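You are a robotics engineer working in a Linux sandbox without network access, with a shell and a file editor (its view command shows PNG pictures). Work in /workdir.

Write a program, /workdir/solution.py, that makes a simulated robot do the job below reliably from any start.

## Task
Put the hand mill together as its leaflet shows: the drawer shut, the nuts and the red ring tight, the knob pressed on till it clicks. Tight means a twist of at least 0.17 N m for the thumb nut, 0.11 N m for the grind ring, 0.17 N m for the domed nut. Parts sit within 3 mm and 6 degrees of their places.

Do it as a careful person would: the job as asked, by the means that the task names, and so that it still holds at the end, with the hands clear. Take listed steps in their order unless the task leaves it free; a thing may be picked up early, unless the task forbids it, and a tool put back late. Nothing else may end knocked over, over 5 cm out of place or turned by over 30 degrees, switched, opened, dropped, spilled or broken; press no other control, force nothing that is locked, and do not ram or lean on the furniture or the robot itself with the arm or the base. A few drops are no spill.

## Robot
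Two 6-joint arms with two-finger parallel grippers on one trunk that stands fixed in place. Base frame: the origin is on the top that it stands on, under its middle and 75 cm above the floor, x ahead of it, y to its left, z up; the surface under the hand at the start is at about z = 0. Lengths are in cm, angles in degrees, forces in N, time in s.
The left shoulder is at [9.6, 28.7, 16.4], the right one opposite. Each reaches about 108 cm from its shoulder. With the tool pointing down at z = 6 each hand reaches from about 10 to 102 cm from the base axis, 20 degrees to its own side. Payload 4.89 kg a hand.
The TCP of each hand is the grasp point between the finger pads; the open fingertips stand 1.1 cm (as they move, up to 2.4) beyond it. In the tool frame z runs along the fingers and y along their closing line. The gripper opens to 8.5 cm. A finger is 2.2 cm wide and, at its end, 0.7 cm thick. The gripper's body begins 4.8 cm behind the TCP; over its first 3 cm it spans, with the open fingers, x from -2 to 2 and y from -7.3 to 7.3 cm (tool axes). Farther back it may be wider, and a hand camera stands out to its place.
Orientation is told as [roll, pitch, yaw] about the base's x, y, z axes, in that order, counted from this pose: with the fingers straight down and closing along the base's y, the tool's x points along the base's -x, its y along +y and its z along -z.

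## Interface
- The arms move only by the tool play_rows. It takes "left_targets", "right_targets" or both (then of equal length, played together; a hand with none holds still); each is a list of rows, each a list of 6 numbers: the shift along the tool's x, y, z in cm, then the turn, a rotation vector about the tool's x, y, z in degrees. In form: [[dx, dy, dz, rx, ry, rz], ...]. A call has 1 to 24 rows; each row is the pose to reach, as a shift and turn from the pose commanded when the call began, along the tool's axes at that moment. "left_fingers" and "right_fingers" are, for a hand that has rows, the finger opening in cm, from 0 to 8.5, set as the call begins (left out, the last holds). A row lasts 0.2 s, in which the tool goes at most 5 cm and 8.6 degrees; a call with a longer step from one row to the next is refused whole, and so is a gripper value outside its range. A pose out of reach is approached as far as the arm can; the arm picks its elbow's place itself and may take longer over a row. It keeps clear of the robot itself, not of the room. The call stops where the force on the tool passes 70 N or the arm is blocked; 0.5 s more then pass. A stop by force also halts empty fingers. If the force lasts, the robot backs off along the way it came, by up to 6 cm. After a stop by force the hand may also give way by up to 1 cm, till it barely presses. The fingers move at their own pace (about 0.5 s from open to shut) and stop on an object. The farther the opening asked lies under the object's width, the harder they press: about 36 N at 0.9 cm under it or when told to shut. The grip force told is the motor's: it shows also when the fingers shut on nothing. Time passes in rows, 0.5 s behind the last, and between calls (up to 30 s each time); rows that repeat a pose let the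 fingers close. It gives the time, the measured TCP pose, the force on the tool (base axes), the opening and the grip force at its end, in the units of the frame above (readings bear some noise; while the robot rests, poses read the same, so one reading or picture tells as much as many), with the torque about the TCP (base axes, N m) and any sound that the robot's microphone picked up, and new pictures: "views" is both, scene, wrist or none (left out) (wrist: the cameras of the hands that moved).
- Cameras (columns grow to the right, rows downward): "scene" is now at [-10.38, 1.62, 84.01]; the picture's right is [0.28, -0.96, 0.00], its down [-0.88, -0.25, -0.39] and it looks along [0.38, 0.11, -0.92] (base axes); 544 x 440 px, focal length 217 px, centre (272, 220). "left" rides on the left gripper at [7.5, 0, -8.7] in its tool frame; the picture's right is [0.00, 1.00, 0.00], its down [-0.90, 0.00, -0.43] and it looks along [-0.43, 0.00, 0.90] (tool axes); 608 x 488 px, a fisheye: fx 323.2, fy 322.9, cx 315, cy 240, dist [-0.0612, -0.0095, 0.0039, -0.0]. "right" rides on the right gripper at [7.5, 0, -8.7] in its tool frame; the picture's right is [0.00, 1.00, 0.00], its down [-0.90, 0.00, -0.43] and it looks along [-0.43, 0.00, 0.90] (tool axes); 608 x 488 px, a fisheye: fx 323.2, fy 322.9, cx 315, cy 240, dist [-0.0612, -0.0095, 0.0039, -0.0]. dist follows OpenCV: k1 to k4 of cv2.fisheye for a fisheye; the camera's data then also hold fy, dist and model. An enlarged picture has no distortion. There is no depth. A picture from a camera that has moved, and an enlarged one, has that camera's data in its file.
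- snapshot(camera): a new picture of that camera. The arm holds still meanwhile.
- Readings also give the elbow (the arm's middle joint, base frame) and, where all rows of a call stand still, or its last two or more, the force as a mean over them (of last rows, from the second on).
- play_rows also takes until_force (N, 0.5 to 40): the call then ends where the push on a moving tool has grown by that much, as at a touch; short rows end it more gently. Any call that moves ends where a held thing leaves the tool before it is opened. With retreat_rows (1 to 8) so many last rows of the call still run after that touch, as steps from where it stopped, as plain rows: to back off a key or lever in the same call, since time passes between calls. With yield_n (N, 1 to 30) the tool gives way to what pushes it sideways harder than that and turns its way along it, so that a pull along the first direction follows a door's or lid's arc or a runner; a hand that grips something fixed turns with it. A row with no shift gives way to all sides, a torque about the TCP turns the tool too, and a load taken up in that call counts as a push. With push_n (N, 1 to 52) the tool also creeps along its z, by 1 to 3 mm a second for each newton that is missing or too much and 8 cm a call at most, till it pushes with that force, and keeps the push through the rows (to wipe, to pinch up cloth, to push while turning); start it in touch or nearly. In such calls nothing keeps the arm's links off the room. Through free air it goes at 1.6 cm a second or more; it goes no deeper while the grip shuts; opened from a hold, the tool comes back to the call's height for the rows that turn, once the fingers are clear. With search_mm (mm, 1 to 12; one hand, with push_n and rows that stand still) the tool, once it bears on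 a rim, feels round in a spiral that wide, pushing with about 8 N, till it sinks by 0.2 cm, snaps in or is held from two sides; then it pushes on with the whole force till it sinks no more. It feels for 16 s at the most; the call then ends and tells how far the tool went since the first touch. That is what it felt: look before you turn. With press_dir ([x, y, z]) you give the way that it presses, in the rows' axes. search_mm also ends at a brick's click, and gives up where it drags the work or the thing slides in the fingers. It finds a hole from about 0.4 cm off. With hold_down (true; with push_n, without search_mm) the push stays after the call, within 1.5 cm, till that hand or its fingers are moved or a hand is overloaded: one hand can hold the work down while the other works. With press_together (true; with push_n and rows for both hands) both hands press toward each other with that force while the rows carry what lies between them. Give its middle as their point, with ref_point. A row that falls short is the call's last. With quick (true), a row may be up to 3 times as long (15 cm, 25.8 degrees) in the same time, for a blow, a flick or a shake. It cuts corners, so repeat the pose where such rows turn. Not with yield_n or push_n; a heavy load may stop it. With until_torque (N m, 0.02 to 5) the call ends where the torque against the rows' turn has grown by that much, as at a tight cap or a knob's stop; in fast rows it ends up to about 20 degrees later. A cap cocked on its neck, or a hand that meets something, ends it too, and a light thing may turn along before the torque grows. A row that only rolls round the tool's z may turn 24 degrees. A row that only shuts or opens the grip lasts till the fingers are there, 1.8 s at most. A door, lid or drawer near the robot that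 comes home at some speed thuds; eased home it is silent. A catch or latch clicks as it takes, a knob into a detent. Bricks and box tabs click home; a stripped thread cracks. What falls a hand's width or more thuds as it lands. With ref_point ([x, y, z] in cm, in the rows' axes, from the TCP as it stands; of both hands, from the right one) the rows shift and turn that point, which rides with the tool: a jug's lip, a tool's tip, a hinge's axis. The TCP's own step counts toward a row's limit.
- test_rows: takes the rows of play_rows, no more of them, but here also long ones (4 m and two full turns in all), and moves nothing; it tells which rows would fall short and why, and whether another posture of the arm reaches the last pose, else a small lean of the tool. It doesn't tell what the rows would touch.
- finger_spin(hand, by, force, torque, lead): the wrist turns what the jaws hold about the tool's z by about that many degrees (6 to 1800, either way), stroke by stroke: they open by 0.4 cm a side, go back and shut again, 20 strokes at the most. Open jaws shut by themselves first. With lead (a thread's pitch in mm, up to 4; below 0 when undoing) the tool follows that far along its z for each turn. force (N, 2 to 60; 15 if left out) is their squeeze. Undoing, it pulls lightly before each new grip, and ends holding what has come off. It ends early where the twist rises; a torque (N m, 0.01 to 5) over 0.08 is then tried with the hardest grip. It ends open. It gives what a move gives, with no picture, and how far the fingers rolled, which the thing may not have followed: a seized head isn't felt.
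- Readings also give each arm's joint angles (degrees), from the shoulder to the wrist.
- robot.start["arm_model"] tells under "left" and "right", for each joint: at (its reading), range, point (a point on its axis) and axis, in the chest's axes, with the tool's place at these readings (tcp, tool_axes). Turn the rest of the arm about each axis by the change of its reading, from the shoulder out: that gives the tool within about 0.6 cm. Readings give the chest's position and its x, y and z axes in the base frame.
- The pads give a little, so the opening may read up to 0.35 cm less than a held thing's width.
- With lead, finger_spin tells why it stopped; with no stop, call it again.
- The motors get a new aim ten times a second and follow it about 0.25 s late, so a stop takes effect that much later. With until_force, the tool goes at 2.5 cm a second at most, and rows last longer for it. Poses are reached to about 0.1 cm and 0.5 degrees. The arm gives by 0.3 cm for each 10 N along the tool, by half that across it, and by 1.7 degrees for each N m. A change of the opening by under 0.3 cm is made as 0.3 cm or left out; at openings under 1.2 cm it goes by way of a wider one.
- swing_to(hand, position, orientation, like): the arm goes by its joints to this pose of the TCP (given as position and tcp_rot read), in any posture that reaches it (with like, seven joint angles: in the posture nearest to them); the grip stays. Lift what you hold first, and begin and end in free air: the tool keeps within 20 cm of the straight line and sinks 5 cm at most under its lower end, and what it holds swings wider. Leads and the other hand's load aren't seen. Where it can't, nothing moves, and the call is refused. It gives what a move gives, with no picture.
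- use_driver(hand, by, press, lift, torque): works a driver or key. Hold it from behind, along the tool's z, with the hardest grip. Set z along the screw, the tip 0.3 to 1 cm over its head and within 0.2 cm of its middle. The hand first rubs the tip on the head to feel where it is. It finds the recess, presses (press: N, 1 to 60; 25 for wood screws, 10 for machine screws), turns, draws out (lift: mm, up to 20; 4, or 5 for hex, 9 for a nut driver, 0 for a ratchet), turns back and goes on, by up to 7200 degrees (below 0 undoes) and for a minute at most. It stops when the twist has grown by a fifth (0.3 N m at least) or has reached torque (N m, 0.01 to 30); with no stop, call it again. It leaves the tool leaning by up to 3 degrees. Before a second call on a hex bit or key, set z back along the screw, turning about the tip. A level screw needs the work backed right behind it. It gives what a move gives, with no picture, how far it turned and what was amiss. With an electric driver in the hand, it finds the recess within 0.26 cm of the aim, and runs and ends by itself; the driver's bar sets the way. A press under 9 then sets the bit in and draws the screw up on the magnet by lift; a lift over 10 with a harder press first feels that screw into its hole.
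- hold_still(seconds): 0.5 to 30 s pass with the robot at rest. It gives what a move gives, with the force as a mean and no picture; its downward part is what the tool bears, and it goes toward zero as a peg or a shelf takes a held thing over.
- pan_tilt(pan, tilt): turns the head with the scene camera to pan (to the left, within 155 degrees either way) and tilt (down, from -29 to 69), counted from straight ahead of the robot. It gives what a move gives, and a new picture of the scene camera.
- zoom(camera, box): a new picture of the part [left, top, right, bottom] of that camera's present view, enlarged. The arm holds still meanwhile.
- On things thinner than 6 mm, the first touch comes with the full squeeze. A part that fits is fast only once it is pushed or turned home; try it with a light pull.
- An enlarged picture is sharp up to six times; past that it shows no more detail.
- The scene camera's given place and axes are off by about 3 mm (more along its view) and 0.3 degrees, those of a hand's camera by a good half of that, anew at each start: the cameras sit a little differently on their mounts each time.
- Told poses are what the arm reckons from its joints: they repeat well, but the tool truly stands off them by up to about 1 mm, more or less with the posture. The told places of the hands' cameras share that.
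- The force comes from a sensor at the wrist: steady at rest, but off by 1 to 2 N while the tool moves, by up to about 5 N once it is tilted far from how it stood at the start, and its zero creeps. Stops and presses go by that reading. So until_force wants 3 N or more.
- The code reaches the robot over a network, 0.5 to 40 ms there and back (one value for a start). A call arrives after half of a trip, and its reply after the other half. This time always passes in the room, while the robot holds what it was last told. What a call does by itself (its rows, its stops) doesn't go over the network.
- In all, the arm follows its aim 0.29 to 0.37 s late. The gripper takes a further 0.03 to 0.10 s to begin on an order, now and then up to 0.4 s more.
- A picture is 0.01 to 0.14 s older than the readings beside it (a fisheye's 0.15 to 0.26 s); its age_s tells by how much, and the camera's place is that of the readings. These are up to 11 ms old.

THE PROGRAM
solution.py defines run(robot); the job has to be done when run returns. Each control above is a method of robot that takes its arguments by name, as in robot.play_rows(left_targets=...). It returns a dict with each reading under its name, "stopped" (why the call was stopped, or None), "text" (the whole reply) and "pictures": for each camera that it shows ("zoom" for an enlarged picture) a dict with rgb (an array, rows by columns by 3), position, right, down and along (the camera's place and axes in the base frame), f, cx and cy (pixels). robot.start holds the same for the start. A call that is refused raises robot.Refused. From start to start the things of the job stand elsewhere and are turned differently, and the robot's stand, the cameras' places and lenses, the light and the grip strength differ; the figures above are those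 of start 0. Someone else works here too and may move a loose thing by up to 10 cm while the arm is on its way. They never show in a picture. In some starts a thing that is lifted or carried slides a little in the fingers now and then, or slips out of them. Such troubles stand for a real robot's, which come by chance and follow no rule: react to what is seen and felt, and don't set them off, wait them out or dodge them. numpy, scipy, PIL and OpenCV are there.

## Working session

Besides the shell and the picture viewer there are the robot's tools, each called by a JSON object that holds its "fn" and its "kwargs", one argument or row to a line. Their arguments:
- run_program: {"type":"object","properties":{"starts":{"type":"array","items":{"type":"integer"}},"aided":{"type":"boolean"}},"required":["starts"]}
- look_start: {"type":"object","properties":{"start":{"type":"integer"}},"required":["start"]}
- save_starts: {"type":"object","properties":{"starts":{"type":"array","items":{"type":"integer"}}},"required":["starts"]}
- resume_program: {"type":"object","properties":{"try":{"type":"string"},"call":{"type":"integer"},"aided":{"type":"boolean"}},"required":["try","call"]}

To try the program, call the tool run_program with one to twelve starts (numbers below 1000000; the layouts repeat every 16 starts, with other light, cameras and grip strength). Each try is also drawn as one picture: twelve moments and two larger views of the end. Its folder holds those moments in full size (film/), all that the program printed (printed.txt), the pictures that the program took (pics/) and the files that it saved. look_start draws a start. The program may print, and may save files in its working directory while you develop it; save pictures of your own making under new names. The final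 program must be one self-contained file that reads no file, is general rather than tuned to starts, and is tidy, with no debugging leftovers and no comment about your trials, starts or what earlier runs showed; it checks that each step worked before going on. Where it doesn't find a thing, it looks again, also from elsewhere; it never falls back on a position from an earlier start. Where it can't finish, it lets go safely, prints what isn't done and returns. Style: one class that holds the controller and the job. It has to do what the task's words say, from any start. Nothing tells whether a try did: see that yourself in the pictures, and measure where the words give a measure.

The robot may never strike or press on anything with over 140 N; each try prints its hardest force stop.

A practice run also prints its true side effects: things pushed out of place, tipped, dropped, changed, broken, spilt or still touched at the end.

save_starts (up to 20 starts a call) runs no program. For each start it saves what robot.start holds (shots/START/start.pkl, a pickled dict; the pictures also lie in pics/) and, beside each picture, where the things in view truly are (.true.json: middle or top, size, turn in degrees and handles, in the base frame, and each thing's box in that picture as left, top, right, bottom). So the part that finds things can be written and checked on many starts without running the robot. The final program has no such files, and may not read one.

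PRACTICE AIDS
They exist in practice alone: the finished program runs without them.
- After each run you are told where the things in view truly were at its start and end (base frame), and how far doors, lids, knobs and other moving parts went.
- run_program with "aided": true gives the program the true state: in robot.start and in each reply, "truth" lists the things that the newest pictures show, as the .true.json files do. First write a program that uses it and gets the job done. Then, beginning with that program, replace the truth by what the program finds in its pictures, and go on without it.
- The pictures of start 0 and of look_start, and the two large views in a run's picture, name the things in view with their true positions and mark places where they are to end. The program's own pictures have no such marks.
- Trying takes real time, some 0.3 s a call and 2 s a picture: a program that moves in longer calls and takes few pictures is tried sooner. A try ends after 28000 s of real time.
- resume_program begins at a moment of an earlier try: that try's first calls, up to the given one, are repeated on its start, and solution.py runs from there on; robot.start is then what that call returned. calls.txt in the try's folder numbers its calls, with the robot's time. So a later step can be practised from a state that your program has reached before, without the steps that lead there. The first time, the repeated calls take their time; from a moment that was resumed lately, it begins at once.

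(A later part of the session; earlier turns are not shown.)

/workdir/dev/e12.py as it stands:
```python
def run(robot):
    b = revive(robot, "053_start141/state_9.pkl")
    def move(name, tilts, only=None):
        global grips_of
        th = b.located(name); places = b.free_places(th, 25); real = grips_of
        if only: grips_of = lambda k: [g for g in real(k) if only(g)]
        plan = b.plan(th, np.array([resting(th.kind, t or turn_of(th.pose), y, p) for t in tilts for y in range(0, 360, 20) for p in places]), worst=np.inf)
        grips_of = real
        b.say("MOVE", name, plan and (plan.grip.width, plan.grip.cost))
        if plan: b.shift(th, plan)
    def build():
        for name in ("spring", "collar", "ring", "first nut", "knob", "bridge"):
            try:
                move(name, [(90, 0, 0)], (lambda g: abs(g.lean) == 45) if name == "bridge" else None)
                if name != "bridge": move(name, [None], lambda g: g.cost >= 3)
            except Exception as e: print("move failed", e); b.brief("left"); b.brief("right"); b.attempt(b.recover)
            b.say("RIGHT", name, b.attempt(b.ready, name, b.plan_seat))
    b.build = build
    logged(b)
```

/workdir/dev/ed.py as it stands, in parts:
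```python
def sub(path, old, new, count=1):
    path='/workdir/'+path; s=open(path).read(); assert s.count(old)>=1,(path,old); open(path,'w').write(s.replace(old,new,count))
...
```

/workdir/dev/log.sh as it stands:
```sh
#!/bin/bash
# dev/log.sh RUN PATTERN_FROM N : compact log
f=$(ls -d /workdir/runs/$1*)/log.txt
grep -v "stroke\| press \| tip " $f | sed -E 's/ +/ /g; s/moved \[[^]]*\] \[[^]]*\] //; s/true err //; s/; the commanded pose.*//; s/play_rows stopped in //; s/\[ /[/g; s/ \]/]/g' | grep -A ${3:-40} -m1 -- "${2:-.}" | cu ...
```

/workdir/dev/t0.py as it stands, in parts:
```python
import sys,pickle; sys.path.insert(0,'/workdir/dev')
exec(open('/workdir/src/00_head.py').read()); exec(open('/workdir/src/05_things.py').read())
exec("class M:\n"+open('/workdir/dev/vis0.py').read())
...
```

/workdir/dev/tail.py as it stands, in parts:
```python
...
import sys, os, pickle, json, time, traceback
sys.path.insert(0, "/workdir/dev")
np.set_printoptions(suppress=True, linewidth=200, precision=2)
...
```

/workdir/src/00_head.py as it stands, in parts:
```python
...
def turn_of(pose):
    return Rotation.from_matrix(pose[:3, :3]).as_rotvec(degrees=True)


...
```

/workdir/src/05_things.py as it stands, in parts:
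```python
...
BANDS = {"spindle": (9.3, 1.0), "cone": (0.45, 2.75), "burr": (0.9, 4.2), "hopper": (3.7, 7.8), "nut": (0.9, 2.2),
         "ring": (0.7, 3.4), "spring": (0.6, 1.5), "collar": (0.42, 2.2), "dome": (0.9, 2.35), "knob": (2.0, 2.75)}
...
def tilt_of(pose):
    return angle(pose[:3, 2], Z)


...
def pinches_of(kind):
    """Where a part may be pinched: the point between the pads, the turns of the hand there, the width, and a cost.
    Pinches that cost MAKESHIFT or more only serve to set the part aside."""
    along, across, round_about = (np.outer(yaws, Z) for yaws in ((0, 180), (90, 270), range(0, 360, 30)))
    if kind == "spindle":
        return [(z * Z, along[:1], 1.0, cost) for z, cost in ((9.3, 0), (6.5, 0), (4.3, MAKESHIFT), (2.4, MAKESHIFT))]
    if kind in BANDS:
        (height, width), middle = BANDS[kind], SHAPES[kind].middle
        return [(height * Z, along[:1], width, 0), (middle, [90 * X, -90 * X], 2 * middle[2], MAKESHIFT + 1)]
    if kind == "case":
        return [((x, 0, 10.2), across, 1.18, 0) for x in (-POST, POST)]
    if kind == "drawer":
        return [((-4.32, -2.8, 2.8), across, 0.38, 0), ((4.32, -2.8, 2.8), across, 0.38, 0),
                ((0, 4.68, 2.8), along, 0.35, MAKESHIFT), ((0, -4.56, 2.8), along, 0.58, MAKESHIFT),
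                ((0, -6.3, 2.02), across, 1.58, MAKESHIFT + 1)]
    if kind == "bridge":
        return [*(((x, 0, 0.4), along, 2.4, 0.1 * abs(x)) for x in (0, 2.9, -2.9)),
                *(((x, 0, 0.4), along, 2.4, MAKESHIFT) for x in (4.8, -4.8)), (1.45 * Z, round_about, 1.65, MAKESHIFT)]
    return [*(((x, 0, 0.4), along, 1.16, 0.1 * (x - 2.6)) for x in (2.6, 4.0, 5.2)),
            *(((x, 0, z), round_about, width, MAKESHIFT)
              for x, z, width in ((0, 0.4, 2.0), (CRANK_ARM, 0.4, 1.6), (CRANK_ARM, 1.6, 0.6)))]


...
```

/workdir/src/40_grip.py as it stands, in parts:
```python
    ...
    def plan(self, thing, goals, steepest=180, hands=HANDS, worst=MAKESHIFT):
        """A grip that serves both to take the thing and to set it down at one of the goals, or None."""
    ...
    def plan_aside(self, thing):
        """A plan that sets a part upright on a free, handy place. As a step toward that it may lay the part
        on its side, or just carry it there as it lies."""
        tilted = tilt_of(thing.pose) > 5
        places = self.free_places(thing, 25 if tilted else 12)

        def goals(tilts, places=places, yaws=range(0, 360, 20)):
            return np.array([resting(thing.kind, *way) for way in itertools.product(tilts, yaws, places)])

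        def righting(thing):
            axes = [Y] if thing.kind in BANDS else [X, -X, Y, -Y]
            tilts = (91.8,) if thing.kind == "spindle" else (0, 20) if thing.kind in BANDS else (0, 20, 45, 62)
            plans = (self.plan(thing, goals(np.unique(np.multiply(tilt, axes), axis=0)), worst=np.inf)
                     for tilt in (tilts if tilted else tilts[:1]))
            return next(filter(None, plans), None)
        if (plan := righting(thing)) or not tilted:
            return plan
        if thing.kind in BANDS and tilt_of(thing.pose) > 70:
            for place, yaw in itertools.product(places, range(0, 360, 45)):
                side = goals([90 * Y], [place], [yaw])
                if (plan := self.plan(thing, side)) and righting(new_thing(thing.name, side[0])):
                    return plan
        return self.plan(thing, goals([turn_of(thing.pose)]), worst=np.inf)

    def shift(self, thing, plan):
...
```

```bash
cd /workdir; dev/log.sh 055 "MOVE" 170 130 | grep -v "candidates\|last look\|lowered\|tumbled\| shift " | head -70
```

```text
#279 719s/0 MOVE spring None
#279 719s/0 MOVE spring None
#279 719s/1 RIGHT spring None
#279 719s/1 MOVE collar None
#279 719s/1 MOVE collar None
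#279 719s/1 RIGHT collar None
#279 719s/1 MOVE ring None
#279 719s/1 MOVE ring None
#279 719s/1 RIGHT ring None
#279 719s/1 MOVE first nut None
#279 719s/1 MOVE first nut None
#279 719s/2 RIGHT first nut None
#279 719s/2 MOVE knob None
#279 719s/2 MOVE knob None
#279 719s/2 RIGHT knob None
#279 719s/2 MOVE bridge None
#279 719s/3 RIGHT bridge None
#279 719s/3 END
```

```bash
cd /workdir; python - <<'EOF'
import sys; sys.path.insert(0,'/workdir/dev')
from ed import *
sub('src/40_grip.py','''        return self.plan(thing, goals([turn_of(thing.pose)]), worst=np.inf)
''','''        tilt = tilt_of(thing.pose) * Y if thing.kind in BANDS else turn_of(thing.pose)
        return self.plan(thing, goals([tilt]), worst=np.inf)
''')
sub('src/05_things.py','(1.45 * Z, round_about','(1.5 * Z, round_about')
sub('dev/e12.py','t or turn_of(th.pose)','t or tilt_of(th.pose) * Y')
sub('dev/e12.py','move(name, [(90, 0, 0)], (lambda g: abs(g.lean) == 45) if name == "bridge" else None)','move(name, [(90, 0, 0) if name == "bridge" else (0, 90, 0)], (lambda g: abs(g.lean) == 45) if name == "bridge" else None)')
EOF
dev/build.sh dev/e12.py
```

```text
(no output)
```

{"fn": "resume_program", "kwargs": {
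  "try": "053_start141",
  "call": 279,
  "aided": true
}}

```text
start 141: the program ran to its end; ended at 1103 s after 173 calls; force stops 0; side effects: none; picture: runs/056_start141/film.png
truly, at the start (base frame, cm): mill case middle [36.7, 10.9, 6.9], turned 178.0 degrees; grounds drawer middle [16.2, 28.5, 1.9], turned 48.0 degrees; mill spindle middle [45.5, -20.9, 6.8], turned -79.0 degrees; cone burr middle [38.3, 26.3, 0.9], turned -123.0 degrees; ring burr middle [23.7, 40.6, 0.9], turned 49.0 degrees; bean hopper middle [15.0, 7.8, 2.1], turned -65.0 degrees; bearing bridge middle [37.8, 35.3, 0.9], turned 131.0 degrees; mill spring middle [47.9, 21.3, 0.6], turned 56.0 degrees; spring collar middle [21.4, -23.8, 0.4], turned 9.0 degrees; mill crank middle [18.6, -4.4, 1.1], turned -34.0 degrees; thumb nut middle [38.4, -29.4, 0.7], turned -99.0 degrees; thumb nut middle [47.9, 2.7, 0.7], turned 177.0 degrees; grind ring middle [50.2, 27.3, 0.7], turned 77.0 degrees; domed nut middle [35.0, -20.8, 2.3], turned -21.0 degrees; crank knob middle [19.0, -17.5, 1.5], turned -89.0 degrees; pizza box lid flap middle [38.5, 58.5, 0.2], turned to 0.0 degrees (shut 90.0, open 0.0)
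truly, at the end (base frame, cm): mill case middle [36.7, 10.5, 6.9], turned 177.0 degrees; mill spindle middle [36.7, 10.5, 11.8], turned -48.0 degrees; cone burr middle [36.7, 10.5, 7.5], turned -116.0 degrees; ring burr middle [36.7, 10.5, 7.5], turned -18.0 degrees; bean hopper middle [36.7, 10.6, 9.7], turned -33.0 degrees; bearing bridge middle [24.1, 18.0, 0.9], turned 60.0 degrees; mill spring middle [47.9, 21.3, 0.6], turned 56.0 degrees; spring collar middle [21.4, -23.8, 0.4], turned 9.0 degrees; mill crank middle [18.6, -4.4, 1.1], turned -34.0 degrees; thumb nut middle [46.0, -28.0, 0.7], turned -115.0 degrees; thumb nut middle [47.9, 2.7, 0.7], turned 177.0 degrees; grind ring middle [17.9, 7.8, 0.7], turned 92.0 degrees; domed nut middle [35.0, -20.8, 2.3], turned -21.0 degrees; crank knob middle [24.0, -16.6, 1.5], turned -128.0 degrees; mill parts board middle [38.6, -14.2, 1.1], turned -79.0 degrees; tap bonnet middle [32.0, -55.0, 2.4], turned -90.0 degrees
truly, parts that move: pizza box lid flap turns from 90 (shut) to 0 (open) degrees: 0 at the start, 0 to 0 on the way, 0 at the end
```

```bash
cd /workdir; dev/log.sh 056 "MOVE" 170 130 | grep -v "candidates\|last look\|lowered\|tumbled\| shift " | sed -E 's/ [0-9]+s\/[0-9]+//' | head -70
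```

```text
#279 MOVE spring None
#279 MOVE spring None
#279 RIGHT spring None
#279 MOVE collar None
#279 MOVE collar None
#279 RIGHT collar None
#279 MOVE ring (3.4, 1.125)
#286 in hand ring [50.14 27.26 6.55 y90.3 t0.2] share 0.91 | [0.06 0.14 -0.05] yaw 77 tilt 0
#297 judge ring 2 l [23.64 2.60 1.78 y49.7 t89.6] score 0.92 lead 0.15 colour 0.42 | [0.02 -0.05 -0.08] yaw -130 tilt 90
#299 judge ring 3 l [23.65 2.61 1.77 y49.8 t89.8] score 0.84 lead 0.17 colour 0.45 | [0.02 -0.06 -0.07] yaw -130 tilt 90
#299 MOVE ring (np.float64(1.4), 3.0)
#306 in hand ring [23.61 2.60 8.34 y-128.6 t89.6] share 0.90 | [0.05 0.06 -0.14] yaw -129 tilt 89
#316 judge ring 2 l [23.25 1.86 1.77 y89.2 t90.1] score 0.91 lead 0.19 colour 0.42 | [0.05 0.05 -0.06] yaw -90 tilt 90
#325 in hand ring [23.27 1.85 8.19 y-90.1 t90.1] share 0.71 | [0.03 0.06 -0.09] yaw -91 tilt 90
#336 judge ring 2 l [17.89 7.86 -0.00 y-91.0 t0.0] score 1.05 lead 0.38 colour 0.37 | [0.01 -0.06 0.] yaw 92 tilt 0
#336 RIGHT ring None
#336 MOVE first nut (2.2, 1.1)
#343 in hand first nut [38.37 -29.39 6.56 y-111.7 t0.1] share 0.80 | [0.02 -0.01 -0.06] yaw -99 tilt 0
#353 judge first nut 2 l [23.79 4.55 0.91 y9.6 t89.6] score 1.04 lead 0.63 colour 0.44 | [0.09 0.04 0.19] yaw 10 tilt 90
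#353 MOVE first nut (np.float64(1.4), 3.925)
#362 in hand first nut [23.97 4.69 7.37 y9.2 t89.8] share 0.75 | [-0.08 -0.1 0.13] yaw 10 tilt 90
#373 judge first nut 2 r [25.75 -17.57 0.91 y29.7 t89.6] score 1.04 lead 0.32 colour 0.43 | [0. -0.02 0.18] yaw -150 tilt
#380 in hand first nut [25.76 -17.50 7.46 y-84.2 t89.6] share 0.87 | [-0.01 0.01 0.03] yaw -150 tilt 90
#391 judge first nut 2 r [46.10 -27.99 -0.01 y19.7 t0.0] score 0.98 lead 0.50 colour 0.41 | [-0.1 -0.01 0.01] yaw -115 ti
#391 RIGHT first nut None
#391 MOVE knob (2.75, 0.275)
#400 in hand knob [18.76 -17.77 6.61 y-104.0 t0.2] share 0.45 | [0.04 0.28 -0.11] yaw -91 tilt 0
#411 judge knob 2 l [23.50 5.61 0.85 y7.2 t68.4] score 0.86 lead 0.31 colour 0.40 | [0.02 0.07 -0.1] yaw -26 tilt 74
#411 MOVE knob (np.float64(3.0), 4.375)
#420 in hand knob [23.39 5.68 7.35 y-12.9 t68.2] share 0.39 | [0.13 -0.1 -0.1] yaw -27 tilt 74
#432 judge knob 2 l [20.68 -15.42 1.05 y34.9 t79.1] score 0.86 lead 0.48 colour 0.44 | [-0.03 0.03 -0.04] yaw -19 tilt 7
#440 in hand knob [20.69 -15.48 7.60 y-54.9 t79.1] share 0.46 | [-0.04 0.09 -0.08] yaw -13 tilt 76
 STOP 442 row 13 (left hand): the arm was blocked (forearm on something outside)
#452 judge knob 2 l [23.96 -16.62 0.01 y-128.4 t0.0] score 0.97 lead 0.44 colour 0.38 | [0.04 0.02 -0.01] yaw -128 tilt 
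#452 RIGHT knob None
#452 MOVE bridge None
#452 RIGHT bridge None
#452 END
```

```bash
cd /workdir; wc -l src/*; df -h . | tail -1
```

```text
   257 src/00_head.py
   130 src/03_arm.py
   216 src/05_things.py
   196 src/10_robot.py
   248 src/20_fit.py
   225 src/25_find.py
   158 src/30_survey.py
   215 src/40_grip.py
   234 src/50_mount.py
   220 src/55_screw.py
   152 src/60_job.py
  2251 total
/dev/vda        252G   41G   41G  51% /
```

```bash
cd /workdir; grep -n "STOP" -B14 -A8 runs/056_start141/log.txt | cut -c1-220 | head -60; sed -n 436,446p runs/056_start141/calls.txt | cut -c1-250
```

```text
45-#391 961s/143 shift knob left -30 [19.25 -16.49 2.72 y75.9 t150.0] [24.18 2.67 2.41 y100.0 t120.0]
46-#395 976s/147 last look knob [18.94 -17.63 0.01 y-74.1 t0.0] share 0.43 moved [-0.06 -0.13  0.  ] [-0. -0. -0.] | true err [ 0.06  0.13 -0.01] yaw -89 tilt 0
47-#400 984s/151 in hand knob [18.76 -17.77 6.61 y-104.0 t0.2] share 0.45 moved [-0.16 -0.   -0.01] [-0.    0.01 -0.  ] | true err [ 0.04  0.28 -0.11] yaw -91 tilt 0
48-#404 995s/156 lowered knob -0.23 [24.18, 2.75, 2.38] [-0.4, 59.9, -80.4] F [-3.7, -2.3, 3.2] T [-0.29, -0.32, -0.37] o 2.71 19.7
49-#411 1010s/166 judge knob 2 l [23.50 5.61 0.85 y7.2 t68.4] score 0.86 lead 0.31 colour 0.40 | true err [ 0.02  0.07 -0.1 ] yaw -26 tilt 74
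50-#411 1010s/166 MOVE knob (np.float64(3.0), 4.375)
51-#411 1010s/166 shift knob right -45 [23.03 4.97 3.47 y-172.8 t158.4] [22.18 -14.77 3.21 y-150.2 t131.1]
52-#415 1025s/171 last look knob [23.49 5.67 0.85 y7.2 t68.4] share 0.45 moved [-0.01  0.06  0.  ] [-0. -0.  0.] | true err [ 0.04  0.01 -0.1 ] yaw -26 tilt 74
53-#420 1032s/176 in hand knob [23.39 5.68 7.35 y-12.9 t68.2] share 0.39 moved [0.18 0.   0.01] [ 0. -0. -0.] | true err [ 0.13 -0.1  -0.1 ] yaw -27 tilt 74
54-#423 1039s/180 lowered knob 0.09 [22.3, -14.72, 3.08] [-29.1, 41.2, 29.7] F [2.4, -0.2, 0.5] T [-0.02, 0.18, -0.25] o 3.04 19.9
55-#432 1061s/191 judge knob 2 l [20.68 -15.42 1.05 y34.9 t79.1] score 0.86 lead 0.48 colour 0.44 | true err [-0.03  0.03 -0.04] yaw -19 tilt 74
56-#432 1061s/191 shift knob left -30 [22.09 -17.44 2.59 y124.9 t130.9] [24.78 -15.46 2.71 y40.0 t150.0]
57-#435 1070s/195 last look knob [20.72 -15.49 1.05 y34.9 t79.1] share 0.47 moved [ 0.03 -0.07  0.  ] [-0. -0. -0.] | true err [-0.06  0.1  -0.04] yaw -19 tilt 74
58-#440 1078s/199 in hand knob [20.69 -15.48 7.60 y-54.9 t79.1] share 0.46 moved [ 0.01 -0.01 -0.01] [ 0.   -0.02  0.  ] | true err [-0.04  0.09 -0.08] yaw -13 tilt 76
59:  STOP 442 play_rows stopped in row 13 (left hand): the arm was blocked (forearm on something outside); the commanded pose is now the measured one
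60-#443 1088s/204 lowered knob 1.41 [25.11, -16.37, 4.17] [1.2, -30.0, -140.8] F [0.8, 0.8, -1.3] T [-0.12, 0.16, -0.04] o 2.71 19.6 hardest press of base, trunk or arm so far: 80 N stops so far: 1
61-#445 1092s/205 lowered knob 0.18 [24.9, -15.88, 2.94] [0.8, -29.8, -140.5] F [0.4, 0.4, 0.0] T [-0.01, 0.06, -0.03] o 2.71 20.1 hardest press of base, trunk or arm so far: 80 N stops so far: 1
62-#452 1103s/214 judge knob 2 l [23.96 -16.62 0.01 y-128.4 t0.0] score 0.97 lead 0.44 colour 0.38 | true err [ 0.04  0.02 -0.01] yaw -128 tilt 0
63-#452 1103s/214 RIGHT knob None
64-#452 1103s/214 MOVE bridge None
65-#452 1103s/215 RIGHT bridge None
66-#452 1103s/215 END
436 1071.9 s play_rows
437 1074.2 s play_rows
438 1075.6 s play_rows
439 1078.2 s play_rows
440 1078.2 s zoom
441 1083.4 s play_rows
442 1087.3 s play_rows
443 1088.3 s hold_still
444 1090.7 s play_rows
445 1091.7 s hold_still
446 1093.2 s play_rows
```

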